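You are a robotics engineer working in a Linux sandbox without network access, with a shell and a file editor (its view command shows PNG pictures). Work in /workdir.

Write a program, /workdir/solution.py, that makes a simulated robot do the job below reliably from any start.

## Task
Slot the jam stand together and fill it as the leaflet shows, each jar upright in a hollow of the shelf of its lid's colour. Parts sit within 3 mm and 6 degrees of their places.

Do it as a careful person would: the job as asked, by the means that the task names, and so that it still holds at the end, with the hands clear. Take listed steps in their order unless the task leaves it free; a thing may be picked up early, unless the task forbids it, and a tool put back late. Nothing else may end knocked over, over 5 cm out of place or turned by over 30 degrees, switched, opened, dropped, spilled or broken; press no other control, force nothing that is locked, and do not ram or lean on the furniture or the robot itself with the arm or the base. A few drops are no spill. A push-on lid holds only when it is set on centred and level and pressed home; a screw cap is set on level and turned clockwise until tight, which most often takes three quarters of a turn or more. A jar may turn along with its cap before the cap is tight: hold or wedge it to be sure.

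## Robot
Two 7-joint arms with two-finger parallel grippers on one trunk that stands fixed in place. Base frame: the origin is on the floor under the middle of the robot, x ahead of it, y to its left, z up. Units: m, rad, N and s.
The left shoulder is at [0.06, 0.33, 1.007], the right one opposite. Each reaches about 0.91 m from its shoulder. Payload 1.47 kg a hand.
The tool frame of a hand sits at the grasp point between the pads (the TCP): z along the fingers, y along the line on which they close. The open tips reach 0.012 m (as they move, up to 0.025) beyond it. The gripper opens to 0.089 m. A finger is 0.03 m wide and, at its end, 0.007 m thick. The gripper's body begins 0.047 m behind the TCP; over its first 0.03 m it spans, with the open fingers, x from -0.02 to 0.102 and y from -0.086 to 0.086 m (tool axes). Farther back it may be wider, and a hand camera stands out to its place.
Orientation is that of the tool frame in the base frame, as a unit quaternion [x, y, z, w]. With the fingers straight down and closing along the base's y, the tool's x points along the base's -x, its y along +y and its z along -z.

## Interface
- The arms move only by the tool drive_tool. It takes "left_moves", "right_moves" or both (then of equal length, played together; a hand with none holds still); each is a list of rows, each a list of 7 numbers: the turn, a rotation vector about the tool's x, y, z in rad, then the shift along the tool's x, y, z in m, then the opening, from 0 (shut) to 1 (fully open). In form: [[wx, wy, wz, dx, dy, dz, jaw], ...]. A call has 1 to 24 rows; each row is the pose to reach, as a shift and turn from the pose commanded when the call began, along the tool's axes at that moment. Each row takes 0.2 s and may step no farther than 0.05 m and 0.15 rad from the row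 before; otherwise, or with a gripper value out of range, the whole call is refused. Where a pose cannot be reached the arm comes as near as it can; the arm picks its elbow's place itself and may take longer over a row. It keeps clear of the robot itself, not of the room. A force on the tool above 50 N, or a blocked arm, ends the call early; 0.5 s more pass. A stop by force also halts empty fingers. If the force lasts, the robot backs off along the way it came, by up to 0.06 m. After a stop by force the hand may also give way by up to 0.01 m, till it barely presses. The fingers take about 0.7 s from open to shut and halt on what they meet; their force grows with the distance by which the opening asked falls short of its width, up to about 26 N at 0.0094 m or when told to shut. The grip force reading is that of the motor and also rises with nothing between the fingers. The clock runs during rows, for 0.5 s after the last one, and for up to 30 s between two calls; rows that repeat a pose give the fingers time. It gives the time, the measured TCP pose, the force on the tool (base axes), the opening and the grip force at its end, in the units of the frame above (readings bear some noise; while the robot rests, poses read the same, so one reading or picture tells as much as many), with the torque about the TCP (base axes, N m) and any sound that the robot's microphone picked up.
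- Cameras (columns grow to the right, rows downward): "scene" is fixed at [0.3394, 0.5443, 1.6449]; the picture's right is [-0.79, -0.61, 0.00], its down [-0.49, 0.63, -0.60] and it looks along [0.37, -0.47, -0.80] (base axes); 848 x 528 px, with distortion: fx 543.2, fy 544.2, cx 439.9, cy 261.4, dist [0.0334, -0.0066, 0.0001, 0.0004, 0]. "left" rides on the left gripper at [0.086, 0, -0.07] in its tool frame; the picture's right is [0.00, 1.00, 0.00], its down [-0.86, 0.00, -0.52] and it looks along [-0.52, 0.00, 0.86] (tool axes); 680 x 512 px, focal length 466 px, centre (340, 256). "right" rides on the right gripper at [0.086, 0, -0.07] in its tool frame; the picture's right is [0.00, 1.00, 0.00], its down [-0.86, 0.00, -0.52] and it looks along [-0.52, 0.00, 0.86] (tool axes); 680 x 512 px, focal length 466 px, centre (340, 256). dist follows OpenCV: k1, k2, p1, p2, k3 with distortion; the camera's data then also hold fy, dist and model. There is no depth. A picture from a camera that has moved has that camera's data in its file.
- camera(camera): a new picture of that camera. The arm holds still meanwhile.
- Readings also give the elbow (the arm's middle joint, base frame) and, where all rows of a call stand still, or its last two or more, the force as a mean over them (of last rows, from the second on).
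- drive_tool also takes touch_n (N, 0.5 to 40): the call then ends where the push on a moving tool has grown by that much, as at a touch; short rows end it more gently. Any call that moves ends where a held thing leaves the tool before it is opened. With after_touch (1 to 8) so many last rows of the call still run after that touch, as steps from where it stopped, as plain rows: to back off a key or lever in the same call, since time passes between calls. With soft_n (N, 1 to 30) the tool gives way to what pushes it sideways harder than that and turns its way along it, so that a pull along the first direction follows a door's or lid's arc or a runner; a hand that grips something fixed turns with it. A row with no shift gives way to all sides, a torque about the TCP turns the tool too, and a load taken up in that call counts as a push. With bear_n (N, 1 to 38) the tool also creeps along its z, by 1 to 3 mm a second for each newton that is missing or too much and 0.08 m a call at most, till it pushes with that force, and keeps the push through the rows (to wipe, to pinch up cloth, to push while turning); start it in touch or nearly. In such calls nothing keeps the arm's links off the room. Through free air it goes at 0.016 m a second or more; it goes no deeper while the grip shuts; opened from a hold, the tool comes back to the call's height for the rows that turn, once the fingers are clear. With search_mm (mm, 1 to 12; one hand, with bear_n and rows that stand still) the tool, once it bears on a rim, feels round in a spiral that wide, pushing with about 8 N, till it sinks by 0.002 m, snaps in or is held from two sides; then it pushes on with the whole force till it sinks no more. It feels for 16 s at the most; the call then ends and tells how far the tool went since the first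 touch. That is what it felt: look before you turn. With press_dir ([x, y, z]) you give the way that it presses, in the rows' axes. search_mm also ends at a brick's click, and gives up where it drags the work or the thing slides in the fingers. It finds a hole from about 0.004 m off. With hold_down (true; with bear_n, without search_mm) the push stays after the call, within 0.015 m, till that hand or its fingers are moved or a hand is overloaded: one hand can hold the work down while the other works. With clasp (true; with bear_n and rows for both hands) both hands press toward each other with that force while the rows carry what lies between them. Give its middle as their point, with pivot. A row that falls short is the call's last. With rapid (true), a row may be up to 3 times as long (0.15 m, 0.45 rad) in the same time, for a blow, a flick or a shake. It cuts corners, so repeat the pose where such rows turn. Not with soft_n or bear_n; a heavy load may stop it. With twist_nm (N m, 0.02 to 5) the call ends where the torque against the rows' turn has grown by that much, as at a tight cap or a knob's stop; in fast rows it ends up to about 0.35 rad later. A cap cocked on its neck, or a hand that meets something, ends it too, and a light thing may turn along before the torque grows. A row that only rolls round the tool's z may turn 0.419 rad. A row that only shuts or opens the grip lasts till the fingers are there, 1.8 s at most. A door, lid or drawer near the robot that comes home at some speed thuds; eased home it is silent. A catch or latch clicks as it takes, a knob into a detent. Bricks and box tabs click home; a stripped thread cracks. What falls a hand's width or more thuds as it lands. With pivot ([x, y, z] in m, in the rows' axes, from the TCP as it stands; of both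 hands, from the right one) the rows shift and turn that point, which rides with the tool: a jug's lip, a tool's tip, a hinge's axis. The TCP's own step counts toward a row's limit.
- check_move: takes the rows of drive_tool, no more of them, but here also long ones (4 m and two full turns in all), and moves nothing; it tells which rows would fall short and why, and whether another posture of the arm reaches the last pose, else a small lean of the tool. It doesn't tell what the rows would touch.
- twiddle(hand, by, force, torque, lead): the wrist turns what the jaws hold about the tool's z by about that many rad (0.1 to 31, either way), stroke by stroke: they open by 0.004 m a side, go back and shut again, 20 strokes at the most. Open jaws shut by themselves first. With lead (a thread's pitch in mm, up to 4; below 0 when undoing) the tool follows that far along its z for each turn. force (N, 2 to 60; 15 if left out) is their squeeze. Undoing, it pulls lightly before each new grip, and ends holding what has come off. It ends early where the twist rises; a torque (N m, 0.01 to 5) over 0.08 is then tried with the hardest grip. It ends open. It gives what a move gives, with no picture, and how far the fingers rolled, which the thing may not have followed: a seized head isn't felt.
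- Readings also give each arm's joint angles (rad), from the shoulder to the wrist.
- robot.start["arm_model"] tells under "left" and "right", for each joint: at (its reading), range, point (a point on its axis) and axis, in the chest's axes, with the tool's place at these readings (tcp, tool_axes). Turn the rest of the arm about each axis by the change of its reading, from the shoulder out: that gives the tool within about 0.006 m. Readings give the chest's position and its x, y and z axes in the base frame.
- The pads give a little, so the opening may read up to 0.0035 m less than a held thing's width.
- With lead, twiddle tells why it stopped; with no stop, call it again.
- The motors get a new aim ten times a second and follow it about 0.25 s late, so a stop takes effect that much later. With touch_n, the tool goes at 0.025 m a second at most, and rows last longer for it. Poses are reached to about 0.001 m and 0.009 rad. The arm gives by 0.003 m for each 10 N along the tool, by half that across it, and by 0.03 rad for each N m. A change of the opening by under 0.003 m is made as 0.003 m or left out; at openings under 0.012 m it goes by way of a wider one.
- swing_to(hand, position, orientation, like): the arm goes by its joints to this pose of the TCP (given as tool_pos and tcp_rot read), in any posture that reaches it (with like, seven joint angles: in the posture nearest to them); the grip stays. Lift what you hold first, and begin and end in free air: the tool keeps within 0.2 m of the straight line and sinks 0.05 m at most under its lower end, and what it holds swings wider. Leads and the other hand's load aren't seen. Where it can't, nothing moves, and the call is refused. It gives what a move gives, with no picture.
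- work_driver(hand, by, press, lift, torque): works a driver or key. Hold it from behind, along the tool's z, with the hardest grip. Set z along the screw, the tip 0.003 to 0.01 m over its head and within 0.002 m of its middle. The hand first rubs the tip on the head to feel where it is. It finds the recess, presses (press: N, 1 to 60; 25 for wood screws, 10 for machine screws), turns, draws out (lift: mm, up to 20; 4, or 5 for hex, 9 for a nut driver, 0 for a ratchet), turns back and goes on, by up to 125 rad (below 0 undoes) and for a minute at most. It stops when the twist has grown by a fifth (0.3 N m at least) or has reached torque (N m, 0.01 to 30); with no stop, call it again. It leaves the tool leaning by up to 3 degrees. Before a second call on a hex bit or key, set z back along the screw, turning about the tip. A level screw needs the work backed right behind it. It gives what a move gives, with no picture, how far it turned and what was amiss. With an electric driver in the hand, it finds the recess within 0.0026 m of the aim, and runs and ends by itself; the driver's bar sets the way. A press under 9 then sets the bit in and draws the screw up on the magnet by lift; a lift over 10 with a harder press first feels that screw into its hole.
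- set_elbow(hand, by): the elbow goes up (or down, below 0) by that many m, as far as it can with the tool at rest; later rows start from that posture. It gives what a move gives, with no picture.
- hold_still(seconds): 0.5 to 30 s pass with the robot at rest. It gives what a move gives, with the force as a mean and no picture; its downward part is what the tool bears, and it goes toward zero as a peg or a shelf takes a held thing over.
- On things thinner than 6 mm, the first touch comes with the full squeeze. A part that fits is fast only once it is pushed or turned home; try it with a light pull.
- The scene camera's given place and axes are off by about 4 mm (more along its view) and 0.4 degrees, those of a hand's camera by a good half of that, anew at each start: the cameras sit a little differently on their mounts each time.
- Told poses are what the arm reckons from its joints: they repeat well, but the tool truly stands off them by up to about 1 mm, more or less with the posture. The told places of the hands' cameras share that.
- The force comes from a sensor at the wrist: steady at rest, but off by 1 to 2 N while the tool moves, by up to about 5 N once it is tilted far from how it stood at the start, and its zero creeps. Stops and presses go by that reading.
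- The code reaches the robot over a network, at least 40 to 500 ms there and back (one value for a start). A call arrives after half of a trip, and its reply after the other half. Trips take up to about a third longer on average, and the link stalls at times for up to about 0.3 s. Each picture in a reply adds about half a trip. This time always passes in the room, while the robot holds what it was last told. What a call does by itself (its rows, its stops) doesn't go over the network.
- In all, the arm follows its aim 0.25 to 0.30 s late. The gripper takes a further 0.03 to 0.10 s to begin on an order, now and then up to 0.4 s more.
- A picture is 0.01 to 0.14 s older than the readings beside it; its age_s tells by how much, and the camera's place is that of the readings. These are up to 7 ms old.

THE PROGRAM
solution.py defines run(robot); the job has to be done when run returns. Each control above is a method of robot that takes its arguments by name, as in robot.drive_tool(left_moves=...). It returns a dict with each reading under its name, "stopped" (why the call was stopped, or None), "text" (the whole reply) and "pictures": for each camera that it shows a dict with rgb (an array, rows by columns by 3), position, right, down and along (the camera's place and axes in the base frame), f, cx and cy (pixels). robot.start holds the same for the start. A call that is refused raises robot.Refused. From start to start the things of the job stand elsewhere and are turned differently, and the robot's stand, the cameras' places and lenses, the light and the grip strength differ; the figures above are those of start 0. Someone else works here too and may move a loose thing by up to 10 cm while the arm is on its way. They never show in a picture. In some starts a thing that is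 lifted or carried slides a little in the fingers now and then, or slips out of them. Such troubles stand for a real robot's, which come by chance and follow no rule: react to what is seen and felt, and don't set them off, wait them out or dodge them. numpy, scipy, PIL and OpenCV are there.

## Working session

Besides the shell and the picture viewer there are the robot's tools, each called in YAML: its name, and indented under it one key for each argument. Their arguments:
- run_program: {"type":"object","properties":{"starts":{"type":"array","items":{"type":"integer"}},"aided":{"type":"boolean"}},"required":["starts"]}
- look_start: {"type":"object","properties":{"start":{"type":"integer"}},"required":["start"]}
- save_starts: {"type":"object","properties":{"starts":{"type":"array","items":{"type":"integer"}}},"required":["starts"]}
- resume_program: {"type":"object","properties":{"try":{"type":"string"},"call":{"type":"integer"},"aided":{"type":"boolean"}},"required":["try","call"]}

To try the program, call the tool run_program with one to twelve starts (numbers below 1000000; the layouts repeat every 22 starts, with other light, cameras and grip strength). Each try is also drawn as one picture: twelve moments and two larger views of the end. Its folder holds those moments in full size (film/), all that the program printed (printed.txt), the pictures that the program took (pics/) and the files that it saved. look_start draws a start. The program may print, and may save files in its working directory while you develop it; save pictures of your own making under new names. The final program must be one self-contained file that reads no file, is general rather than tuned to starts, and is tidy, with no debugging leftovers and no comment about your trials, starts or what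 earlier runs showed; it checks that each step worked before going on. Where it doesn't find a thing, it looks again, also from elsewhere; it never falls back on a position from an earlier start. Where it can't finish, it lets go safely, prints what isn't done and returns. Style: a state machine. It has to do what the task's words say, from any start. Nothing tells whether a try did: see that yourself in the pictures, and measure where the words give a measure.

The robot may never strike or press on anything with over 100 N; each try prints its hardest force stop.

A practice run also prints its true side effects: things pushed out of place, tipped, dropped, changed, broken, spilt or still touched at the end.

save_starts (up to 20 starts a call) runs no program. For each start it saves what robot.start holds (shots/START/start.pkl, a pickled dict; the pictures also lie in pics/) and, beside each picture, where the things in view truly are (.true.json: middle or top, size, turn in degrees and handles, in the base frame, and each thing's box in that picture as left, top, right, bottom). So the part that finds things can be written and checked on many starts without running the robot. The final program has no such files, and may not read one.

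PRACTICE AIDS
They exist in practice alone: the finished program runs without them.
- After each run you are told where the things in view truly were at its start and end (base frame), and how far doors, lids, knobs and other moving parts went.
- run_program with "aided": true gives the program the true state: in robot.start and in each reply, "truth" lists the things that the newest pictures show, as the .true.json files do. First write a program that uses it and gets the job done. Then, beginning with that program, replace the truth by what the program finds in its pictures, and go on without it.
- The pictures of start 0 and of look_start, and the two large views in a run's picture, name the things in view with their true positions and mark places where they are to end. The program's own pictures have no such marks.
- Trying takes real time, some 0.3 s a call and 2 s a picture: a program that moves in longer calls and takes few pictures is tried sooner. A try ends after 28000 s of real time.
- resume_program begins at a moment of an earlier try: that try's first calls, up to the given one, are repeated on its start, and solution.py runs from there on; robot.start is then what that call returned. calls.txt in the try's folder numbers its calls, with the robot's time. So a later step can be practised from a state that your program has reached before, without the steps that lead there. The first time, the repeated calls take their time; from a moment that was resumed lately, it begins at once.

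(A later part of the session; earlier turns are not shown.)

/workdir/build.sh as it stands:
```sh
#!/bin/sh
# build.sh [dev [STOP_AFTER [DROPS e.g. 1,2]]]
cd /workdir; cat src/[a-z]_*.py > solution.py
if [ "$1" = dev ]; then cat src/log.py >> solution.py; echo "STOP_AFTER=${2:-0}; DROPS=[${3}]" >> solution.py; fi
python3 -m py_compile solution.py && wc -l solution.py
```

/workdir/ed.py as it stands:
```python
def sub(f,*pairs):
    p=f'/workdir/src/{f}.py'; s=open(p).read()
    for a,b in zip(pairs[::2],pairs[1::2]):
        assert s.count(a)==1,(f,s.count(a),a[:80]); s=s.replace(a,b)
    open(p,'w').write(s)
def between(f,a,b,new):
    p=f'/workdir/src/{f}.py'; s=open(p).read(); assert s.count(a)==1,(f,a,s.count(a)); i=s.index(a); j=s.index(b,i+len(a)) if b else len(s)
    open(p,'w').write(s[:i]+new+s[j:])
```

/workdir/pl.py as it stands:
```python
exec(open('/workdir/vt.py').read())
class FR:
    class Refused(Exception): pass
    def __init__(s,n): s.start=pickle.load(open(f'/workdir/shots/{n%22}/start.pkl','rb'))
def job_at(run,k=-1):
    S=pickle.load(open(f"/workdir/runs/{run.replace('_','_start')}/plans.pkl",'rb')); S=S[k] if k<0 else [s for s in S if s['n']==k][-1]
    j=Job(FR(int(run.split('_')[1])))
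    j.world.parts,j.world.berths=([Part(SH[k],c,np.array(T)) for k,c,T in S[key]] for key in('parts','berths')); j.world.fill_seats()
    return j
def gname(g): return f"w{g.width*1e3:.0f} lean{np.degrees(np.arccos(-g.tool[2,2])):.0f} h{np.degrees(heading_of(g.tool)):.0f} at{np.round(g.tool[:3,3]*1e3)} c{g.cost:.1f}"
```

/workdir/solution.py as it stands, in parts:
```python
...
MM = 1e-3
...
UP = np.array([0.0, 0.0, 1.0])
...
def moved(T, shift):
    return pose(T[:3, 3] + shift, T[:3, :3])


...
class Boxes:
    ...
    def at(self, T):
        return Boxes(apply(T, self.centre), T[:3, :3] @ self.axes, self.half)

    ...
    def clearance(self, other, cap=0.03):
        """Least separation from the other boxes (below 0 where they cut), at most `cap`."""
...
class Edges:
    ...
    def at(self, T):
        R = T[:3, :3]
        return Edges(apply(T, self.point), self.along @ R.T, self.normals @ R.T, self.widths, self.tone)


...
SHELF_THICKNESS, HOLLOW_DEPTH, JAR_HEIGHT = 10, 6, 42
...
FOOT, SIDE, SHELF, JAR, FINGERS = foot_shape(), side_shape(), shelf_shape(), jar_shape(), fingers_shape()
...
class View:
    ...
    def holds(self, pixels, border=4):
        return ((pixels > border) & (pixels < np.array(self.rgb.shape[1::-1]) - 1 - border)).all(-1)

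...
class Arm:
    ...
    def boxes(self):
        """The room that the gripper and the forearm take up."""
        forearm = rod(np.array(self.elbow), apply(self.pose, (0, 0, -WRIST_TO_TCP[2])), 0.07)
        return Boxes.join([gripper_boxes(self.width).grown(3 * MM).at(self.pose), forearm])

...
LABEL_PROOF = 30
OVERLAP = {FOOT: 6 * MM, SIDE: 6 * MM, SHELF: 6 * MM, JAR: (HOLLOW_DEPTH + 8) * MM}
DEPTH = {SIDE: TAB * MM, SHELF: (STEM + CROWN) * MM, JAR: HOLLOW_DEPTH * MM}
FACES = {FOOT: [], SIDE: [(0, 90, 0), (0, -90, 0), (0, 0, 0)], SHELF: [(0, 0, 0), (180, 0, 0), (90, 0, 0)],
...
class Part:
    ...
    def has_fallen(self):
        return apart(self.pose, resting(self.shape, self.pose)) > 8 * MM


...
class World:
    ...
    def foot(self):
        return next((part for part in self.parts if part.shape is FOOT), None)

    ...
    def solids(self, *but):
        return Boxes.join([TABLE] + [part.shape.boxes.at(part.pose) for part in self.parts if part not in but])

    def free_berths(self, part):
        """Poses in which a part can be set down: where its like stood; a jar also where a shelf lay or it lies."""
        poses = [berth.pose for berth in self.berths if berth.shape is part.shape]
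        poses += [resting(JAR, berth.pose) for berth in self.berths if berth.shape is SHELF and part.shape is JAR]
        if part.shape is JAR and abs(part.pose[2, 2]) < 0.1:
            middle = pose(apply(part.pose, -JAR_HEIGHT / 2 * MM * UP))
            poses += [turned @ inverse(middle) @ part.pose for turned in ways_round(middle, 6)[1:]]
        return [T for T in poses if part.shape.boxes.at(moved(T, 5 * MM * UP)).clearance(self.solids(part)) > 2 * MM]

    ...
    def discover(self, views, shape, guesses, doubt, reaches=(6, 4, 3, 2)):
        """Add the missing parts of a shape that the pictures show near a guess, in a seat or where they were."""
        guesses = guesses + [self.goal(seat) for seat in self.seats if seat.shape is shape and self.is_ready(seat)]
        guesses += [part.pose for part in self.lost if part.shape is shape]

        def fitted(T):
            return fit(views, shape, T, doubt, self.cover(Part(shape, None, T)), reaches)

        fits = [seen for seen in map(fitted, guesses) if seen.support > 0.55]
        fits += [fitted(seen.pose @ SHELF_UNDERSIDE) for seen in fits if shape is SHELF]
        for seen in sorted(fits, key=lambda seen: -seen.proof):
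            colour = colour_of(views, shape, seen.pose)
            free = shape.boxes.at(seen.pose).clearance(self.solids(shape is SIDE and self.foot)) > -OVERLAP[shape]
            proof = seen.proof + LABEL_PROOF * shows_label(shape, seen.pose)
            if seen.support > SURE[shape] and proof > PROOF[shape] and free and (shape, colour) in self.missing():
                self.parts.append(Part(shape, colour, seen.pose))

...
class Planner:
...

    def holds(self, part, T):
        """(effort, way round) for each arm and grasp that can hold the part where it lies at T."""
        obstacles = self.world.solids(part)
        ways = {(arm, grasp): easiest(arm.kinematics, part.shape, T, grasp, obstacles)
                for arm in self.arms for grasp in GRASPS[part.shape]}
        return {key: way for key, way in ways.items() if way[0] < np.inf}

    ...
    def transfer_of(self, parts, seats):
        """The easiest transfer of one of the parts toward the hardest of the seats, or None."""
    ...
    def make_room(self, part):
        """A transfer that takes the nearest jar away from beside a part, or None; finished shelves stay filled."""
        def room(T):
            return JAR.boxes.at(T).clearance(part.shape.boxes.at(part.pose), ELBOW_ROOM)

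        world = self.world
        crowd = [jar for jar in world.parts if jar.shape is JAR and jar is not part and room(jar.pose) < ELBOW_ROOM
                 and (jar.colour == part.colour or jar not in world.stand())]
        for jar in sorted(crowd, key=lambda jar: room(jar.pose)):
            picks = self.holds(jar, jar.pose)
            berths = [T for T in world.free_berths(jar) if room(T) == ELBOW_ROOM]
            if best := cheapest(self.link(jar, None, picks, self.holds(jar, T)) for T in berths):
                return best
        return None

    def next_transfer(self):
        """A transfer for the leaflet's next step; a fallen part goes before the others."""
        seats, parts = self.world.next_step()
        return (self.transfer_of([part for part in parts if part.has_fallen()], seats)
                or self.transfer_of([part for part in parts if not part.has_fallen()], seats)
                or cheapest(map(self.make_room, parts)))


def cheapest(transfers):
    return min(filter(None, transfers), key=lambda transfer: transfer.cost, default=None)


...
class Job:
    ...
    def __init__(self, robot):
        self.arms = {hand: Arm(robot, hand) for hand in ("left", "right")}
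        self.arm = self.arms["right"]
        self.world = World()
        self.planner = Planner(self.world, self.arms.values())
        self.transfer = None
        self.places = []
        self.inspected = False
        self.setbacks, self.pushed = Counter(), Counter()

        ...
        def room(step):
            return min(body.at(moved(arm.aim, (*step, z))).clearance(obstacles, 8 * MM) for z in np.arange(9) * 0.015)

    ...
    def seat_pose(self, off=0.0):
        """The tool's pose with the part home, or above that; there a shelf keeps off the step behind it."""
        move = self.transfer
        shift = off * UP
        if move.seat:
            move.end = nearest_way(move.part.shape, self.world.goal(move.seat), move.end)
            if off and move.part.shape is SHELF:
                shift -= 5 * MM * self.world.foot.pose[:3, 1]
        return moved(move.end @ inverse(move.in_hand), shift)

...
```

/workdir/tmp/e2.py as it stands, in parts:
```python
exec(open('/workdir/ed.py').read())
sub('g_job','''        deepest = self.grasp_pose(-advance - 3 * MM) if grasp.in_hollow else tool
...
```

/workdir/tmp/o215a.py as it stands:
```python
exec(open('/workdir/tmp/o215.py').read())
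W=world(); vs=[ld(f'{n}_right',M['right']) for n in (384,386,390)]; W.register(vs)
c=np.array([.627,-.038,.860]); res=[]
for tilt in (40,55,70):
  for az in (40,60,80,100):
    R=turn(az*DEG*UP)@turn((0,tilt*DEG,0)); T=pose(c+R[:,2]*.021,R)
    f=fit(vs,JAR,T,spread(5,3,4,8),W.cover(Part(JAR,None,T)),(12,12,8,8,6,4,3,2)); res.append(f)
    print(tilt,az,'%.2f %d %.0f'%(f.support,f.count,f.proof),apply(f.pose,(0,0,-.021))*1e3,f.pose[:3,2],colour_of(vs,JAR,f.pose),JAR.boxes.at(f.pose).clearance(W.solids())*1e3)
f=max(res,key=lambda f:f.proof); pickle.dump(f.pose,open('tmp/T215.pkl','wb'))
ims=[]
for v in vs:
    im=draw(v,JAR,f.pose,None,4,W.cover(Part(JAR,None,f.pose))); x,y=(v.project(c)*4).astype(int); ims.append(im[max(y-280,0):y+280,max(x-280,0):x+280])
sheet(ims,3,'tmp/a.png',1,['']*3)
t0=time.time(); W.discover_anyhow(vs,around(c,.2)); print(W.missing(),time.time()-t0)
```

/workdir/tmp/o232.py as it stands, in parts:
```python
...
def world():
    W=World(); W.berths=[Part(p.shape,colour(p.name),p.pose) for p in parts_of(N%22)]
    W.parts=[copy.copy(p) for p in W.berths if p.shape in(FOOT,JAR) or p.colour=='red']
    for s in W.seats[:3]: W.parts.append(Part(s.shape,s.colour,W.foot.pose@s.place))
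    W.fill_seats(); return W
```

```bash
cd /workdir && python3 - <<'P'
exec(open('/workdir/ed.py').read())
sub('g_job','''    def holds(self, part, T):
        """(effort, way round) for each arm and grasp that can hold the part where it lies at T."""
        obstacles = self.world.solids(part)
''','''    def holds(self, part, T, removed=()):
        """(effort, way round) for each arm and grasp that can hold the part where it lies at T."""
        obstacles = self.world.solids(part, *removed)
''',
'''        """A transfer that takes the nearest jar away from beside a part, or None; finished shelves stay filled."""''',
'''        """A transfer that takes away the nearest jar that hems a part in, or None; finished shelves stay filled."""''',
'''        for jar in sorted(crowd, key=lambda jar: room(jar.pose)):
''','''        if len(self.holds(part, part.pose, crowd)) == len(self.holds(part, part.pose)):
            return None
        for jar in sorted(crowd, key=lambda jar: room(jar.pose)):
''',
'''        return (self.transfer_of([part for part in parts if part.has_fallen()], seats)
                or self.transfer_of([part for part in parts if not part.has_fallen()], seats)
                or cheapest(map(self.make_room, parts)))
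''','''        for has_fallen in (True, False):
            group = [part for part in parts if part.has_fallen() == has_fallen]
            if transfer := self.transfer_of(group, seats) or cheapest(map(self.make_room, group)):
                return transfer
        return None
''',
'''        if move.seat:
            self.planner.failures.clear()
''','''        self.transfer = None
        if move.seat:
            self.planner.failures.clear()
''')
sub('f_world','''OVERLAP = {FOOT: 6 * MM, SIDE: 6 * MM, SHELF: 6 * MM, JAR: (HOLLOW_DEPTH + 8) * MM}
''','''OVERLAP = {FOOT: 6 * MM, SIDE: 6 * MM, SHELF: 6 * MM, JAR: 8 * MM}
''','''            free = shape.boxes.at(seen.pose).clearance(self.solids(shape is SIDE and self.foot)) > -OVERLAP[shape]
''','''            free = self.has_room(shape, seen.pose)
''','''    def free_berths(self, part):
''','''    def has_room(self, shape, T):
        """Whether a part can lie at T among the others; a jar may sink into a hollow and a side into the foot."""
        body = shape.boxes.at(moved(T, DEPTH[JAR] * UP) if shape is JAR else T)
        return body.clearance(self.solids(shape is SIDE and self.foot)) > -OVERLAP[shape]

    def free_berths(self, part):
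''')
P
./build.sh; awk 'length>120' solution.py; cat tmp/dloop.py; cat tmp/dplan.py | head -40; ls -la tmp/*.pkl | tail -20
```

```text
2175 solution.py
exec(open('/workdir/tmp/dplan.py').read())
old={k:v for h in(0,1) for k,v in pickle.load(open(f'tmp/drops/a{h}.res','rb')).items()}
todo=[k for k,v in sorted(old.items()) if v[1] in('NOHOLD','NOWAY')][int(sys.argv[1])::2] if len(sys.argv)==2 and ',' not in sys.argv[1] else [tuple(map(int,a.split(','))) for a in sys.argv[1:]]
for key in todo:
    j,p,o=case(*key); W=j.world; steps=[]; t0=time.time()
    while p not in W.stand() and len(steps)<9:
        t=j.planner.next_transfer()
        if not t: steps.append('STUCK'); break
        e=t.onward or t; steps.append(('*' if t.part is p else '')+('pass-' if t.onward else '')+('seat' if e.seat else 'berth')); t.part.pose=e.end; W.fill_seats()
    print(key,old[key][1],KINDS[p.shape],' '.join(steps),round(time.time()-t0),flush=True)
# plans for the dropped parts: python3 tmp/dplan.py HALF TAG [kinds] [ONLY_FAILED_OF_TAG]
exec(open('/workdir/tmp/drop.py').read())
def case(n,k):
    o=pickle.load(open(f'tmp/drops/{n}.pkl','rb'))[k]; j=fresh(n); W=j.world
    for q,T in zip(W.parts,o['poses']): q.pose=T
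    p=W.parts[o['i']]; p.pose=o['T']; W.fill_seats(); return j,p,o
def desc(j,p):
    T=inverse(j.world.foot.pose)@p.pose; c=apply(T,p.shape.edges.point.mean(0))*1e3
    return f"{p} foot{c.round()} up{p.pose[2,:3].round(2)}"
def judge(j,p):
    W=j.world
    if p.pose[2,3]<.7: return 'floor',None
    if p in W.stand(): return 'seated',None
    t=j.planner.transfer_of([p],W.next_step()[0])
    if not t: return ('NOWAY' if j.planner.holds(p,p.pose) else 'NOHOLD'),None
    tool=t.start@t.grasp.tool
    if gripper_boxes(t.grasp.opening).at(tool).clearance(fixtures(W))<-2*MM: return 'FIXTURE',t
    return 'ok',t
if sys.argv[0].endswith('dplan.py'):
  half,tag=int(sys.argv[1]),sys.argv[2]; kinds=sys.argv[3] if len(sys.argv)>3 else 'side,shelf,jar'; R={}
  old={k:v for h in(0,1) for k,v in pickle.load(open(f'tmp/drops/{sys.argv[4]}{h}.res','rb')).items()} if len(sys.argv)>4 else None
  for n in range(half,22,2):
    for k in range(len(pickle.load(open(f'tmp/drops/{n}.pkl','rb')))):
        if old is not None and ((n,k) not in old or old[n,k][1] in('ok','seated','floor')): continue
        j,p,o=case(n,k)
        if KINDS[p.shape] not in kinds: continue
        t0=time.time(); r,t=judge(j,p)
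        R[n,k]=(KINDS[p.shape],r,desc(j,p),t and f"{t.cost:.1f} {gname(t.grasp)} {'seat' if t.seat else 'pass' if t.onward else 'relay'}",time.time()-t0)
    pickle.dump(R,open(f'tmp/drops/{tag}{half}.res','wb'))
-rw-r--r-- 1 agent agent       278 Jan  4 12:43 tmp/T175.pkl
-rw-r--r-- 1 agent agent       278 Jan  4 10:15 tmp/T215.pkl
-rw-r--r-- 1 agent agent   3175369 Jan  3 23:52 tmp/cand0.pkl
-rw-r--r-- 1 agent agent   2494265 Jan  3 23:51 tmp/cand1.pkl
-rw-r--r-- 1 agent agent    608957 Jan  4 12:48 tmp/fingobs.pkl
-rw-r--r-- 1 agent agent   9455972 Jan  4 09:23 tmp/hs_0.pkl
-rw-r--r-- 1 agent agent   9575643 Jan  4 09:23 tmp/hs_1.pkl
-rw-r--r-- 1 agent agent   9303875 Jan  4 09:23 tmp/hs_2.pkl
-rw-r--r-- 1 agent agent   9524704 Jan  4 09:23 tmp/hs_3.pkl
-rw-r--r-- 1 agent agent   4032077 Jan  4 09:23 tmp/hs_4.pkl
-rw-r--r-- 1 agent agent       457 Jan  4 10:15 tmp/m215.pkl
-rw-r--r-- 1 agent agent       457 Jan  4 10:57 tmp/m232.pkl
-rw-r--r-- 1 agent agent      4093 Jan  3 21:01 tmp/mounts.pkl
-rw-r--r-- 1 agent agent    913873 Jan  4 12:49 tmp/sight0.pkl
-rw-r--r-- 1 agent agent    905343 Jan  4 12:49 tmp/sight1.pkl
-rw-r--r-- 1 agent agent 191484689 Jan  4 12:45 tmp/surveys.pkl
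-rw-r--r-- 1 agent agent      2647 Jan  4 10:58 tmp/w232.pkl
```

```bash
cd /workdir && ls && cat build.sh && wc -l src/*.py solution.py && ls old runs | head -100
```

```text
__pycache__
bench.py
br.sh
build.sh
ed.py
held.py
layouts.pkl
lg.sh
mont.py
moves.py
old
pics
pl.py
pr.sh
probes.py
pv.py
res.sh
runs
score.py
seats.py
shots
shots.py
solution.py
src
start0
tl.py
tmp
util.py
vt.py
#!/bin/sh
# build.sh [dev [STOP_AFTER [DROPS e.g. 1,2]]]
cd /workdir; cat src/[a-z]_*.py > solution.py
if [ "$1" = dev ]; then cat src/log.py >> solution.py; echo "STOP_AFTER=${2:-0}; DROPS=[${3}]" >> solution.py; fi
python3 -m py_compile solution.py && wc -l solution.py
   291 src/a_core.py
   161 src/b_parts.py
   271 src/c_vision.py
   247 src/d_plan.py
    34 src/dev.py
   178 src/e_arm.py
   380 src/f_world.py
   647 src/g_job.py
   103 src/log.py
    74 src/t1.py
     8 src/t2.py
    31 src/t3.py
    38 src/t4.py
  2175 solution.py
  4638 total
old:
g_job_tmp.py
src_012
src_014
src_015
src_018
src_026
src_027
src_028
src_036
src_037
src_043
src_044
src_046
src_048

runs:
003_start4
005_start4
006_start4
007_start4
008_start3
009_start4
010_start0
010_start1
010_start11
010_start14
010_start15
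010_start17
010_start18
010_start2
010_start20
010_start5
010_start8
010_start9
011_start1
011_start4
011_start5
011_start8
012_start0
012_start10
012_start11
012_start12
012_start13
012_start15
012_start18
012_start2
012_start3
012_start6
012_start7
012_start9
013_start0
013_start10
013_start15
013_start7
014_start1
014_start11
014_start2
014_start3
014_start5
014_start7
014_start8
014_start9
015_start11
015_start12
015_start16
015_start18
015_start20
015_start4
015_start6
015_start9
016_start10
016_start13
016_start14
016_start17
016_start19
016_start21
017_start0
017_start10
017_start13
017_start14
017_start17
017_start21
018_start0
018_start1
018_start10
018_start13
018_start14
018_start15
018_start17
018_start19
018_start21
018_start8
019_start13
020_start13
021_start13
022_start13
023_start13
024_start13
025_start22
```

```bash
cd /workdir && (timeout 500 python3 tmp/o215a.py 2>&1 | tail -15) ; (timeout 300 python3 tmp/seekall.py 048_175:1 2>&1 | tail -15)
```

```text
40 40 0.32 377 -68 [627.65 -36.32 861.85] [0.31 0.42 0.85] red -11.155653570840963
40 60 0.32 301 -54 [627.74 -35.54 855.53] [0.3  0.61 0.73] orange -17.59736024102471
40 80 0.38 277 -33 [630.13 -36.4  855.6 ] [0.   0.72 0.69] orange -17.912142598295755
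40 100 0.36 282 -40 [629.88 -36.49 855.74] [0.   0.73 0.69] orange -17.8277987110545
55 40 0.90 250 101 [627.06 -38.29 860.41] [0.31 0.92 0.24] orange -8.565399443341347
55 60 0.48 286 -7 [627.42 -37.16 863.12] [0.24 0.78 0.57] orange -9.942921506711965
55 80 0.90 252 100 [627.05 -38.32 860.47] [0.31 0.92 0.23] orange -8.502559354987383
55 100 0.52 285 7 [625.02 -37.63 864.16] [0.11 0.86 0.5 ] orange -8.587221966591827
70 40 0.91 250 102 [627.04 -38.31 860.43] [0.31 0.92 0.23] orange -8.895691417257138
70 60 0.90 249 100 [627.06 -38.34 860.42] [0.31 0.92 0.23] orange -8.371280610002911
70 80 0.91 250 102 [627.07 -38.34 860.47] [0.31 0.92 0.23] orange -8.001763488350008
70 100 0.90 250 100 [627.09 -38.3  860.52] [0.3  0.92 0.23] orange -8.86430623517025
Counter() 17.41596269607544
048_start175 SEEK #473  [111, 112, 113] [] ['purple jar [ 0.65 -0.28  0.78] off 1'] 43s 337
```

```bash
cd /workdir && (timeout 280 python3 tmp/dloop.py 0 2>&1 | tail -15) & (cd /workdir; timeout 280 python3 tmp/dloop.py 1 2>&1 | tail -15) ; wait
```

```text
(8, 28) NOHOLD jar berth berth *pass-seat 26
(10, 2) NOHOLD side seat *seat 1
(10, 34) NOHOLD jar berth *seat 6
(10, 37) NOHOLD jar berth *pass-berth seat seat *seat 33
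(12, 35) NOHOLD jar STUCK 9
(15, 33) NOHOLD jar berth *pass-berth *seat 15
(15, 35) NOWAY jar *pass-berth *seat 4
(15, 38) NOWAY jar *pass-berth *seat 10
(16, 29) NOHOLD jar STUCK 6
(18, 33) NOHOLD jar berth *seat 14
(18, 37) NOHOLD jar berth berth *seat 41
(18, 45) NOHOLD jar berth *seat 33
(20, 5) NOHOLD side STUCK 0
(20, 34) NOWAY jar *pass-berth *seat 4
(21, 26) NOHOLD jar seat seat STUCK 19
(10, 0) NOHOLD side seat STUCK 4
(10, 12) NOHOLD shelf *pass-berth *seat 1
(10, 35) NOWAY jar *pass-berth *seat 4
(11, 1) NOHOLD side seat STUCK 1
(15, 32) NOWAY jar *pass-berth *seat 7
(15, 34) NOWAY jar *pass-berth *seat 4
(15, 37) NOWAY jar *pass-berth *seat 13
(15, 39) NOWAY jar *pass-berth *seat 10
(18, 5) NOWAY side STUCK 0
(18, 35) NOWAY jar *pass-berth *seat 4
(18, 40) NOWAY jar *pass-berth *seat 6
(19, 32) NOHOLD jar berth *pass-seat 33
(20, 30) NOHOLD jar berth berth *seat 24
(20, 35) NOWAY jar *pass-berth *seat 4
(21, 27) NOHOLD jar berth *pass-seat 17
```

```bash
cd /workdir && cat src/g_job.py
```

```text
# ---------------------------------------------------------------- choosing the next transfer

ELBOW_ROOM = 0.03


@dataclass
class Transfer:
    """One part's way to a seat or, without one, to a berth or to the other hand's `onward` transfer."""
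    cost: float
    part: Part
    seat: Seat
    arm: Arm
    grasp: Grasp
    start: np.ndarray
    end: np.ndarray
    onward: "Transfer" = None
    in_hand: np.ndarray = None
    setbacks: int = 0

    def needs_gauging(self):
        return self.part.shape is SIDE and self.setbacks > 0

    def about_tool(self, twists):
        """Twists in the tool's axes, as expected errors of the part's pose."""
        return adjoint(moved(self.arm.pose, -self.part.pose[:3, 3])) @ twists


class Planner:
    def __init__(self, world, arms):
        self.world, self.arms = world, arms
        self.failures = Counter()

    def holds(self, part, T, removed=()):
        """(effort, way round) for each arm and grasp that can hold the part where it lies at T."""
        obstacles = self.world.solids(part, *removed)
        ways = {(arm, grasp): easiest(arm.kinematics, part.shape, T, grasp, obstacles)
                for arm in self.arms for grasp in GRASPS[part.shape]}
        return {key: way for key, way in ways.items() if way[0] < np.inf}

    def link(self, part, seat, picks, places):
        """The easiest transfer by a hold that is common to both ends, or None."""
        return cheapest(Transfer(self.price(key, picks) + places[key][0], part, seat, *key, start, places[key][1])
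                        for key, (_, start) in picks.items() if key in places)

    def price(self, key, holds):
        return key[1].cost + 0.4 * self.failures[key] ** 3 + holds[key][0]

    def stopovers(self, part, places):
        """The holds at each free berth, with the cost of going on from there added to their efforts."""
        for berth in self.world.free_berths(part):
            holds = self.holds(part, berth)
            rest = self.link(part, None, holds, places)
            if rest:
                yield {key: (effort + rest.cost + 0.5, T) for key, (effort, T) in holds.items()}

    def pass_on(self, part, picks, ends):
        """The easiest transfer in which one hand passes the part to the other for one of the ends, or None."""
        place = np.clip(self.world.foot.pose[:2, 3], (0.45, -0.12), (0.55, 0.12))
        gives = [Transfer(self.price(key, picks), part, None, *key, picks[key][1], None) for key in picks]
        takes = [Transfer(self.price(key, holds), part, seat, *key, None, holds[key][1])
                 for seat, holds in ends for key in holds]
        pairs = [(give, take) for give in gives for take in takes if give.arm is not take.arm
                 and not (give.grasp.in_hollow or take.grasp.in_hollow)]

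        def meetings():
            for give, take in sorted(pairs, key=lambda pair: pair[0].cost + pair[1].cost)[:1500]:
                for way in ways_round(np.eye(4), min(SYMMETRY[part.shape], 4)):
                    if leave_room((give.grasp, take.grasp), way):
                        strain, T = meeting((give.arm.kinematics, take.arm.kinematics),
                                            (give.grasp.tool, way @ take.grasp.tool), place)
                        if T is not None:
                            yield replace(give, cost=give.cost + take.cost + strain + 1.5, end=T,
                                          onward=replace(take, start=T @ way))

        return cheapest(itertools.islice(meetings(), 12))

    def way_to(self, seat, part, picks, places):
        """The first leg of a part's easiest way: straight, by way of a berth, or through the other hand."""
        ends = [(seat, places), *((None, holds) for holds in self.stopovers(part, places))]
        best = cheapest(self.link(part, end, picks, holds) for end, holds in ends)
        return best if best and best.cost < 4 else cheapest([best, self.pass_on(part, picks, ends)])

    def transfer_of(self, parts, seats):
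        """The easiest transfer of one of the parts toward the hardest of the seats, or None."""
        picks = {part: self.holds(part, part.pose) for part in parts}
        options = []
        for seat in seats if parts else ():
            places = self.holds(parts[0], self.world.goal(seat))
            best = cheapest(self.link(part, seat, picks[part], places) for part in parts)
            if not best or best.cost > 2:
                best = cheapest(self.way_to(seat, part, picks[part], places) for part in parts)
            options.append(best)
        return max(filter(None, options), key=lambda transfer: transfer.cost, default=None)

    def make_room(self, part):
        """A transfer that takes away the nearest jar that hems a part in, or None; finished shelves stay filled."""
        def room(T):
            return JAR.boxes.at(T).clearance(part.shape.boxes.at(part.pose), ELBOW_ROOM)

        world = self.world
        crowd = [jar for jar in world.parts if jar.shape is JAR and jar is not part and room(jar.pose) < ELBOW_ROOM
                 and (jar.colour == part.colour or jar not in world.stand())]
        if len(self.holds(part, part.pose, crowd)) == len(self.holds(part, part.pose)):
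            return None
        for jar in sorted(crowd, key=lambda jar: room(jar.pose)):
            picks = self.holds(jar, jar.pose)
            berths = [T for T in world.free_berths(jar) if room(T) == ELBOW_ROOM]
            if best := cheapest(self.link(jar, None, picks, self.holds(jar, T)) for T in berths):
                return best
        return None

    def next_transfer(self):
        """A transfer for the leaflet's next step; a fallen part goes before the others."""
        seats, parts = self.world.next_step()
        for has_fallen in (True, False):
            group = [part for part in parts if part.has_fallen() == has_fallen]
            if transfer := self.transfer_of(group, seats) or cheapest(map(self.make_room, group)):
                return transfer
        return None


def cheapest(transfers):
    return min(filter(None, transfers), key=lambda transfer: transfer.cost, default=None)


# ---------------------------------------------------------------- the job

class State(Enum):
    SURVEY = auto()
    SEEK = auto()
    PLAN = auto()
    APPROACH = auto()
    GRASP = auto()
    HAND_OVER = auto()
    CARRY = auto()
    GAUGE = auto()
    SEAT = auto()
    RELEASE = auto()
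    CHECK = auto()
    INSPECT = auto()
    PRESS = auto()
    RECOVER = auto()
    FINISH = auto()
    END = auto()


STATIONS = [("right", [(0.50, -0.42), (0.70, -0.15)]), ("left", [(0.50, 0.30), (0.72, 0.15)]),
            ("left", [(0.66, 0.42), (0.40, 0.10)]), ("right", [(0.40, -0.20), (0.62, -0.55)])]
VANTAGES = sorted(itertools.product(*2 * [np.arange(-5, 6) * 0.04], (0, 0.04, 0.08)),
                  key=lambda offset: np.linalg.norm(offset) + offset[2])
SIDE_VIEWS = np.array([(-0.03, -0.18, 0.31), (-0.17, 0, 0.31), (-0.03, 0.18, 0.31)])
CROSS_VIEWS = [(*xy, z) for radius, z in ((0.27, 0.18), (0.33, 0.25)) for xy in polygon(0, 0, radius, 24)]
TIPS_CLEAR = {SIDE: 0.06, SHELF: 0.022, JAR: 0.042}
GRASP_SLACK = {SIDE: 2 * MM, SHELF: 2 * MM, JAR: 7 * MM}
SIDESTEPS = [(0, 0), *polygon(0, 0, 8 * MM, 12), *polygon(0, 0, 16 * MM, 12)]
HELD_DOUBT = {SIDE: spread(0.1, 0.1, 0.3, 0.2), SHELF: spread(0.6, 0.6, 0.7, 0.7), JAR: spread(0.25, 0.25, 0.5, 0.4)}
PASSED_DOUBT = spread(1, 1, 2, 2)
SLIDING = np.diag([1.5 * DEG, 6 * DEG, 0.3 * DEG, 4 * MM, 0.3 * MM, 4 * MM])
BETWEEN_PADS = np.diag([0.02 * DEG, 6 * DEG, 0.02 * DEG, 4 * MM, 0.02 * MM, 4 * MM])
PROBES = np.vstack([[0, 0], [0, 0], polygon(0, 0, 1.0, 4), polygon(0, 0, 1.8, 6)]) * MM
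HOME_PUSHES = {SIDE: [(8, 0.8 * MM), (14, 2.5 * MM)], SHELF: [(8, 0.8 * MM), (13, 1.4 * MM)], JAR: [(6, 2.2 * MM)]}
MOST_PROBES = {SIDE: 12, SHELF: 2, JAR: 6}
RETRIES_IN_HAND = {SIDE: 3, SHELF: 1, JAR: 3}
MOST_SETBACKS = 10
MOST_PUSHES = 3
LONGEST_NUDGE = 4 * MM
NUDGE_FORCE = 10
PRESS_FORCE = 20


class Job:
    """The state machine: each state is a method that returns the next one, or raises a Setback."""

    def __init__(self, robot):
        self.arms = {hand: Arm(robot, hand) for hand in ("left", "right")}
        self.arm = self.arms["right"]
        self.world = World()
        self.planner = Planner(self.world, self.arms.values())
        self.transfer = None
        self.places = []
        self.inspected = False
        self.setbacks, self.pushed = Counter(), Counter()

    def run(self):
        state = State.SURVEY
        while state is not State.END:
            try:
                state = getattr(self, state.name.lower())()
            except Setback as trouble:
                print(f"{state.name}: {trouble}")
                state = State.RECOVER if self.may_try_again() else State.FINISH

    def may_try_again(self, weight=1):
        progress = len(self.world.stand())
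        self.setbacks[progress] += weight
        return self.setbacks[progress] < MOST_SETBACKS

    # -- moving about and looking

    def other(self, arm):
        return next(other for other in self.arms.values() if other is not arm)

    def body(self, arm):
        """The hand with its load, in the tool's frame, and all that they must keep clear of."""
        load = [part for part in self.world.parts if part.held and arm is self.transfer.arm]
        boxes = [part.shape.boxes.at(self.transfer.in_hand) for part in load]
        return Boxes.join([gripper_boxes(max(arm.opening, arm.width)), *boxes]), self.world.solids(*load)

    def travel(self, arm, goal):
        """Take a hand and its load to a pose, once the other arm, unless it has a load, is out of the way."""
        other = self.other(arm)
        if other.grip is None:
            if goal is not arm.rest and other.distance(other.rest) > 0.03:
                self.travel(other, other.rest)
            self.arm = arm
        high = max(arm.aim[2, 3], goal[2, 3]) > SWING_HEIGHT + 0.02
        if arm.grip is None and (high or arm.twisted() and arm.distance(goal) > 0.12):
            arm.swing_over(goal)
        room = 0.015 if arm.grip is None else 0.022
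        try:
            arm.drive(route(arm.kinematics, arm.aim, goal, *self.body(arm), room))
        except FellShort:
            arm.turn_over(goal)
            arm.drive(route(arm.kinematics, arm.aim, goal, *self.body(arm), room))

    def look_down(self, arm, target, offsets, headings=(0.0,)):
        views = []
        for offset, heading in itertools.product(offsets, headings):
            tool = viewpoint(arm.kinematics, np.array(target), offset, heading, self.world.backdrop())
            if tool is not None:
                arm.opening = FULL_OPENING
                with contextlib.suppress(FellShort):
                    self.travel(arm, tool)
                views.append(arm.look())
        return views

    def look_round(self, target):
        """Close pictures of a place from three sides, by the nearer arm."""
        arm = min(self.arms.values(), key=lambda arm: np.linalg.norm(target - arm.kinematics.shoulder))
        return self.look_down(arm, target, SIDE_VIEWS @ self.world.outward().T)

    def look_at(self, arm, near, *groups):
        """A picture from the pose nearest to `near` that lets each group of parts be measured in all directions."""
        body, obstacles = self.body(arm)
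        obstacles = Boxes.join([obstacles, self.world.backdrop()])
        near = arm.kinematics.within_reach(near)
        best, firmest = near, 0
        for tool in (moved(near, offset) for offset in VANTAGES):
            if arm.kinematics.best(tool) and body.at(tool).clearance(obstacles) > 0.015:
                self.follow(tool)
                firm = min(self.world.firmness(arm.outlook(tool), group) for group in groups)
                if firm > firmest + 3:
                    best, firmest = tool, firm
                if firmest > 20:
                    break
        self.travel(arm, best)
        arm.settle()
        self.follow(arm.pose)
        return arm.look()

    def look_across(self, holder, part, marks):
        """A picture by the free hand, from its own side, that shows both the held part and the marks well."""
        arm, world = self.other(holder), self.world
        screens, middle = holder.boxes(), apply(part.pose, part.shape.edges.point.mean(0))
        keep_out = Boxes.join([world.backdrop(), world.solids(), screens]).grown(0.04)
        tools = [viewpoint(arm.kinematics, middle, offset, 0.0, keep_out)
                 for offset in CROSS_VIEWS if offset[1] * np.sign(arm.kinematics.shoulder[1]) > 0.1]
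        tools = [tool for tool in tools if tool is not None]
        require(tools, f"the other hand finds no place to see the {part} from")
        arm.opening = FULL_OPENING
        with contextlib.suppress(FellShort):
            self.travel(arm, max(tools, key=lambda tool: min(
                world.firmness(arm.outlook(tool).screened(screens), group) for group in ([part], marks))))
        return arm.look().screened(screens)

    def follow(self, tool):
        if self.transfer and self.transfer.part.held:
            self.transfer.part.pose = tool @ self.transfer.in_hand

    def calibrate_camera(self, arm, views):
        """Correct a camera's mount by its pictures of the flat parts, and then of its fingers too."""
        marks = [part for part in self.world.parts if part.shape in (FOOT, SHELF)]
        for part in marks:
            part.pose = resting(part.shape, part.pose)
        for _ in range(2):
            fits = [(view, part, refit([view], part.shape, part.pose, spread(1, 5, 10, 10), self.world.solids(part)))
                    for view in views for part in marks]
            sightings = [(view, part, seen) for view, part, seen in fits if seen.support > 0.76 and seen.count > 120]
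            if len({view for view, _, _ in sightings}) < 3:
                return
            fingers = arm.sight_fingers(views) if arm.calibrated else []
            arm.mount, arm.calibrated = calibrate(sightings + fingers), True
            for view, part, seen in sightings:
                part.pose = resting(part.shape, view.told @ arm.mount @ inverse(view.camera) @ seen.pose)
            for view in views:
                view.mount = arm.mount

    def start_seeking(self):
        """List the places to search: where a part was lost or its like lie, then farther and farther off."""
        world = self.world
        leads = sorted(world.lost[::-1] + world.parts, key=lambda part: not world.lacks(part.shape))
        first, *known = (part.pose[:2, 3] for part in leads)
        self.places = []
        for place in [first, *sorted(known, key=lambda xy: np.linalg.norm(xy - first)), *polygon(*first, 0.25, 6)]:
            place = np.append(np.clip(place, *WORK_AREA + [[0.1], [-0.1]]), TABLE_Z + 0.03)
            if all(np.linalg.norm(place - other) > 0.14 for other in self.places):
                self.places.append(place)
        return State.SEEK

    # -- finding the parts
< truncated lines 313-344 >
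...ace, 0.2)
        world.register(views)
        world.discover_anyhow(views, area)
        lost = world.missing()
        world.review(views, place)
        if world.missing() != lost:
            world.discover_anyhow(views, area)
        world.fill_seats()

    def plan(self):
        world = self.world
        self.transfer = None
        if not world.foot:
            return State.FINISH
        world.berths = world.berths or [copy.copy(part) for part in world.parts]
        if not self.inspected and (world.complete() or self.faults()):
            return State.INSPECT
        if world.complete():
            return State.FINISH
        self.transfer = self.planner.next_transfer()
        if self.transfer:
            return State.APPROACH if self.transfer.seat or self.may_try_again() else State.FINISH
        for part in world.next_step()[1]:
            world.forget(part)
        return self.start_seeking() if self.may_try_again(4) else State.FINISH

    # -- taking a part

    def grasp_pose(self, off=0.0):
        move = self.transfer
        move.part.pose = nearest_way(move.part.shape, move.part.pose, move.start)
        tool = move.part.pose @ move.grasp.tool
        return moved(tool, off * way_out(tool))

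    def approach(self):
        """Measure the part from above it, and once more with the fingers just over it."""
        arm, part = self.transfer.arm, self.transfer.part
        arm.opening = self.transfer.grasp.opening
        view = self.look_at(arm, self.grasp_pose(0.11), [part])
        require(self.world.sees(view, part, spread(0.1, 1, 3, 0.4)), f"the {part} is not where it was")
        require(colour_of([view], part.shape, part.pose) in (part.colour, None), f"this is no {part}")
        self.travel(arm, arm.kinematics.within_reach(self.grasp_pose(TIPS_CLEAR[part.shape])))
        require(self.world.sees(arm.look(), part, spread(0.05, 0.1, 0.5, 0.2)), f"the {part} is not where it was")
        return State.GRASP

    def grasp(self):
        move = self.transfer
        arm, part, grasp = move.arm, move.part, move.grasp
        tool = self.grasp_pose()
        advance = (tip_reach(grasp.width) - tip_reach(grasp.opening)) * -tool[2, 2]
        arm.drive([self.grasp_pose(0.02), self.grasp_pose(-advance - 3 * MM) if grasp.in_hollow else tool], touch_n=3)
        require(arm.pose[2, 3] - tool[2, 3] < GRASP_SLACK[part.shape], f"the fingers met something above the {part}")
        if grasp.in_hollow:
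            arm.shift((advance + 0.8 * MM) * UP)
        require(arm.close_on(grasp), f"the fingers did not close on the {part}")
        self.world.sees(arm.look(), part, spread(0.05, 0.2, 0.7, 0.2))
        move.start, move.in_hand, part.held = part.pose, inverse(arm.pose) @ part.pose, True
        arm.shift(0.02 * UP, pace=0.005)
        if part.has_fallen():
            self.sidestep(arm)
        return State.HAND_OVER if move.onward else State.CARRY

    def sidestep(self, arm):
        """Draw the load out from under whatever stands in its way up."""
        body, obstacles = self.body(arm)

        def room(step):
            return min(body.at(moved(arm.aim, (*step, z))).clearance(obstacles, 8 * MM) for z in np.arange(9) * 0.015)

        arm.shift((*max(SIDESTEPS, key=room), 0), pace=0.005, touch_n=3)

    def hand_over(self):
        """Turn a fallen part the right way up by passing it to the other hand."""
        give, take = self.transfer, self.transfer.onward
        part, idle = give.part, take
        give.arm.rise(SWING_HEIGHT - give.arm.aim[2, 3])
        require(give.arm.holding(), "the part left the fingers")
        try:
            take.arm.set_opening(take.grasp.opening)
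            give.arm.turn_over(give.end @ inverse(give.in_hand))
            take.arm.turn_over(backed(take.start @ take.grasp.tool, STAND_BACK))
            part.pose = nearest_way(part.shape, give.arm.pose @ give.in_hand, take.start)
            for back in (0.07, 0.0):
                view = take.arm.look().screened(give.arm.boxes())
                require(give.arm.holding() and self.world.sees(view, part, PASSED_DOUBT, starts=30),
                        f"the {part} is not seen in the fingers")
                take.arm.drive([backed(part.pose @ take.grasp.tool, back)], touch_n=5)
            require(take.arm.distance(part.pose @ take.grasp.tool) < 4 * MM and take.arm.close_on(take.grasp),
                    f"the other hand got no hold of the {part}")
            take.start, take.in_hand = take.end, inverse(take.arm.pose) @ part.pose
            self.transfer, self.arm, idle = take, take.arm, give
        finally:
            idle.arm.set_opening(idle.grasp.opening)
            idle.arm.drive([backed(idle.arm.aim, STAND_BACK)], pace=0.015)
            idle.arm.turn_over(idle.arm.rest)
            self.arm.turn_over(self.transfer.start @ self.transfer.grasp.tool)
        return State.CARRY

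    # -- putting it in

    def slid_fits(self, view, freedom, drops=(0, 3, 6, 10, 15, 20, 25, 30)):
        """Fits of the held part, beginning so many millimetres down from where it sat in the fingers."""
        part = self.transfer.part
        cover = self.world.cover(part)
        return (refit([view], part.shape, moved(part.pose, -drop * MM * UP), freedom, cover,
                      reaches=(14, 8, 5, 3, 2, 2)) for drop in drops)

    def check_load(self, view):
        """Measure how the part sits in the fingers; a side shows too little of itself to tell where it has slid to."""
        move = self.transfer
        arm, part = move.arm, move.part
        self.follow(arm.pose)
        if move.needs_gauging():
            return
        seen = refit([view], part.shape, part.pose, HELD_DOUBT[part.shape], self.world.cover(part))
        seen = bettered(seen, self.slid_fits(view, 2.2 * HELD_DOUBT[part.shape], [0]))
        seen = bettered(seen, self.slid_fits(view, move.about_tool(SLIDING)))
        require(seen.support > 0.55, f"the {part} is not seen in the fingers")
        require(part.shape is not SIDE or apart(part.pose, seen.pose) < 2.5 * MM, f"the {part} has slid in the fingers")
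        part.pose, move.in_hand = seen.pose, inverse(arm.pose) @ seen.pose

    def seat_pose(self, off=0.0):
        """The tool's pose with the part home, or above that; there a shelf keeps off the step behind it."""
        move = self.transfer
        shift = off * UP
        if move.seat:
            move.end = nearest_way(move.part.shape, self.world.goal(move.seat), move.end)
            if off and move.part.shape is SHELF:
                shift -= 5 * MM * self.world.foot.pose[:3, 1]
        return moved(move.end @ inverse(move.in_hand), shift)

    def carry(self):
        """Bring the part over its place and measure both with the same camera; after a setback, from higher up."""
        move, world = self.transfer, self.world
        above = self.seat_pose(0.06 + 0.02 * move.setbacks)
        view = self.look_at(move.arm, above, world.stand() if move.seat else [move.part])
        self.check_load(view)
        if move.seat:
            require(world.locate_stand([view]), "the stand is not where it was")
            for bearer in world.bearers(move.seat):
                world.sees(view, bearer.part, spread(0.05, 0.1, 0.4, 0.2))
        return State.GAUGE if move.needs_gauging() else State.SEAT

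    def gauge(self):
        """Measure the held side against its surroundings with the other hand's camera, which sees its face."""
        move, world = self.transfer, self.world
        part = move.part
        marks = world.stand() if move.seat else [mark for mark in world.parts if mark is not part]
        view = self.look_across(move.arm, part, marks)
        require(world.align(view, marks, POSTURE_DOUBT), "the other hand's camera does not find its bearings")
        freedom = move.about_tool(BETWEEN_PADS)
        fits = self.slid_fits(view, freedom)
        seen = bettered(next(fits), fits)
        require(seen.support > 0.55, f"the {part} is not seen in the fingers")
        part.pose = fit([view, move.arm.look()], part.shape, seen.pose, freedom, world.cover(part), (5, 3, 2, 2)).pose
        move.in_hand = inverse(move.arm.pose) @ part.pose
        return State.SEAT

    def seat(self):
        """Lower the part lightly till it goes in, feeling round where it meets the rim, then push it home."""
        move = self.transfer
        arm, depth = move.arm, DEPTH[move.part.shape]

        def lower(pushes):
            """Push with each force in turn where the part is higher than the slack; returns the height left."""
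            for force, slack in pushes:
                if arm.pose[2, 3] - home[2, 3] > slack:
                    arm.bear_down(home, force)
            return arm.pose[2, 3] - home[2, 3]

        self.travel(arm, self.seat_pose(depth + 12 * MM))
        for probe in PROBES[:MOST_PROBES[move.part.shape]]:
            arm.drive([self.seat_pose(depth + 4 * MM)], touch_n=3)
            self.check_load(arm.look())
            home = moved(self.seat_pose(), (*probe, 0))
            arm.drive([moved(home, (depth + 3 * MM) * UP)], pace=3 * MM)
            entered = lower([(3, depth - 3 * MM), (5, depth - 3 * MM)]) <= depth - 3 * MM
            if entered and lower(HOME_PUSHES[move.part.shape]) < 0.6 * depth:
                return State.RELEASE
            arm.drive([moved(home, (depth + 4 * MM) * UP)])
            require(not entered, f"the {move.part} sticks")
        raise Setback(f"the {move.part} does not go in")

    def release(self):
        move = self.transfer
        arm, part = move.arm, move.part
        part.pose, part.held, self.inspected = move.end, False, False
        arm.set_opening(move.grasp.opening)
        arm.shift(0.02 * way_out(arm.aim), pace=0.007)
        arm.rise(0.09)
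        return State.CHECK

    def check(self):
        move, world = self.transfer, self.world
        view = self.look_at(move.arm, move.arm.aim, [move.part], world.stand() if move.seat else [move.part])
        require(not move.seat or world.locate_stand([view]), "the stand is not where it was")
        require(world.sees(view, move.part, spread(0.5, 0.5, 1, 1)), f"the {move.part} is not where it was put")
        world.fill_seats()
        require(not move.seat or move.seat.part, f"the {move.part} does not sit in its place")
        self.transfer = None
        if move.seat:
            self.planner.failures.clear()
        if move.part.shape is not JAR or world.complete():
            self.pushed.clear()
        return State.INSPECT if move.part.shape is SHELF and (move.seat or move.setbacks) else State.PLAN

    # -- truing up

    def faults(self):
        return [fault for fault in self.world.faults() if self.pushed[fault[1:]] < MOST_PUSHES]

    def inspect(self):
        """Measure the stand and each part in it from three sides."""
        world = self.world
        middle = apply(world.foot.pose, 0.06 * UP)
        lost = world.missing()
        self.take_stock(self.look_round(middle), middle)
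        if world.missing() - lost:
            return self.start_seeking() if self.may_try_again() else State.FINISH
        self.inspected = True
        return State.PRESS if self.faults() else State.PLAN

    def press(self):
        """Push the spot that is farthest off toward its place with the shut fingers."""
        world = self.world
        distance, seat, push = max(self.faults(), key=lambda fault: fault[0])
        self.pushed[seat, push] += 1
        obstacles = world.solids(seat.part) if seat.shape is SHELF else world.solids()
        ways = [(effort(arm.kinematics, seat.part.pose @ tool, 0.0, obstacles) + skew(tool), arm, tool)
                for arm in self.arms.values() for tool in push.tools]
        cost, arm, tool = min(ways, key=lambda way: way[0])
        if cost == np.inf:
            return State.PRESS if self.faults() else State.PLAN
        arm.opening = 0.0
        view = self.look_at(arm, moved(seat.part.pose @ tool, 0.08 * UP), world.stand())
        require(world.locate_stand([view]), "the stand is not where it was")
        ready, way = seat.part.pose @ tool, seat.part.pose[:3, :3] @ push.way
        self.travel(arm, moved(ready, 0.025 * UP))
        arm.drive([ready], touch_n=3)
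        require(arm.pose[2, 3] - ready[2, 3] < 2 * MM, f"the fingers met something above the {seat.part}")
        if push.way[2]:
            arm.shift(-15 * MM * UP, pace=3 * MM, touch_n=3)
            arm.bear_down(moved(arm.aim, -distance * UP), PRESS_FORCE)
        else:
            arm.push((PUSH_GAP + min(distance, LONGEST_NUDGE)) * way, NUDGE_FORCE)
        arm.drive([ready], pace=5 * MM)
        arm.rise(0.08)
        return State.INSPECT

    # -- setbacks and the end

    def withdraw(self):
        """Set down whatever the hand still has, and lift it clear."""
        arm = self.arm
        arm.set_opening(arm.opening)
        if arm.width > arm.opening + 4 * MM:
            arm.shift((TABLE_Z - arm.aim[2, 3]) * UP, touch_n=3)
            arm.set_opening(min(arm.width + 12 * MM, FULL_OPENING))
        for part in self.world.parts:
            part.held = False
        arm.rise(min(0.08, SWING_HEIGHT - arm.aim[2, 3]))

    def recover(self):
        """With the part still in hand, try once more and then take it back; else go and look for it."""
        move, arm = self.transfer, self.arm
        self.inspected = False
        if move:
            move.setbacks += 1
            self.planner.failures[move.arm, move.grasp] += 1
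            self.follow(move.arm.pose)
            if arm.holding() and move.setbacks < 6:
                if move.setbacks > RETRIES_IN_HAND[move.part.shape]:
                    move.seat, move.onward, move.end = None, None, move.start
                return State.HAND_OVER if move.onward else State.CARRY
        self.withdraw()
        self.transfer = None
        if move:
            self.world.forget(move.part)
            return self.start_seeking()
        if not all(arm.calibrated for arm in self.arms.values()):
            return State.SURVEY
        return State.SEEK if self.places and self.world.missing() else State.PLAN

    def finish(self):
        try:
            self.withdraw()
            for arm in self.arms.values():
                if arm.distance(arm.rest) > 0.03:
                    self.travel(arm, arm.rest)
        except Setback as trouble:
            print(f"Not done: the hands could not be parked, as {trouble}.")
        empty = [str(Part(seat.shape, seat.colour, None)) for seat in self.world.seats if seat.part is None]
        askew = {str(seat.part) for distance, seat, _ in self.world.faults() if distance > 3 * MM}
        if empty:
            print("Not done: still to be put in:", ", ".join(empty))
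        if askew:
            print("Not done: more than 3 mm off:", ", ".join(askew))
        if not empty and not askew:
            print("The stand is built and filled.")
        return State.END


def run(robot):
    Job(robot).run()
```

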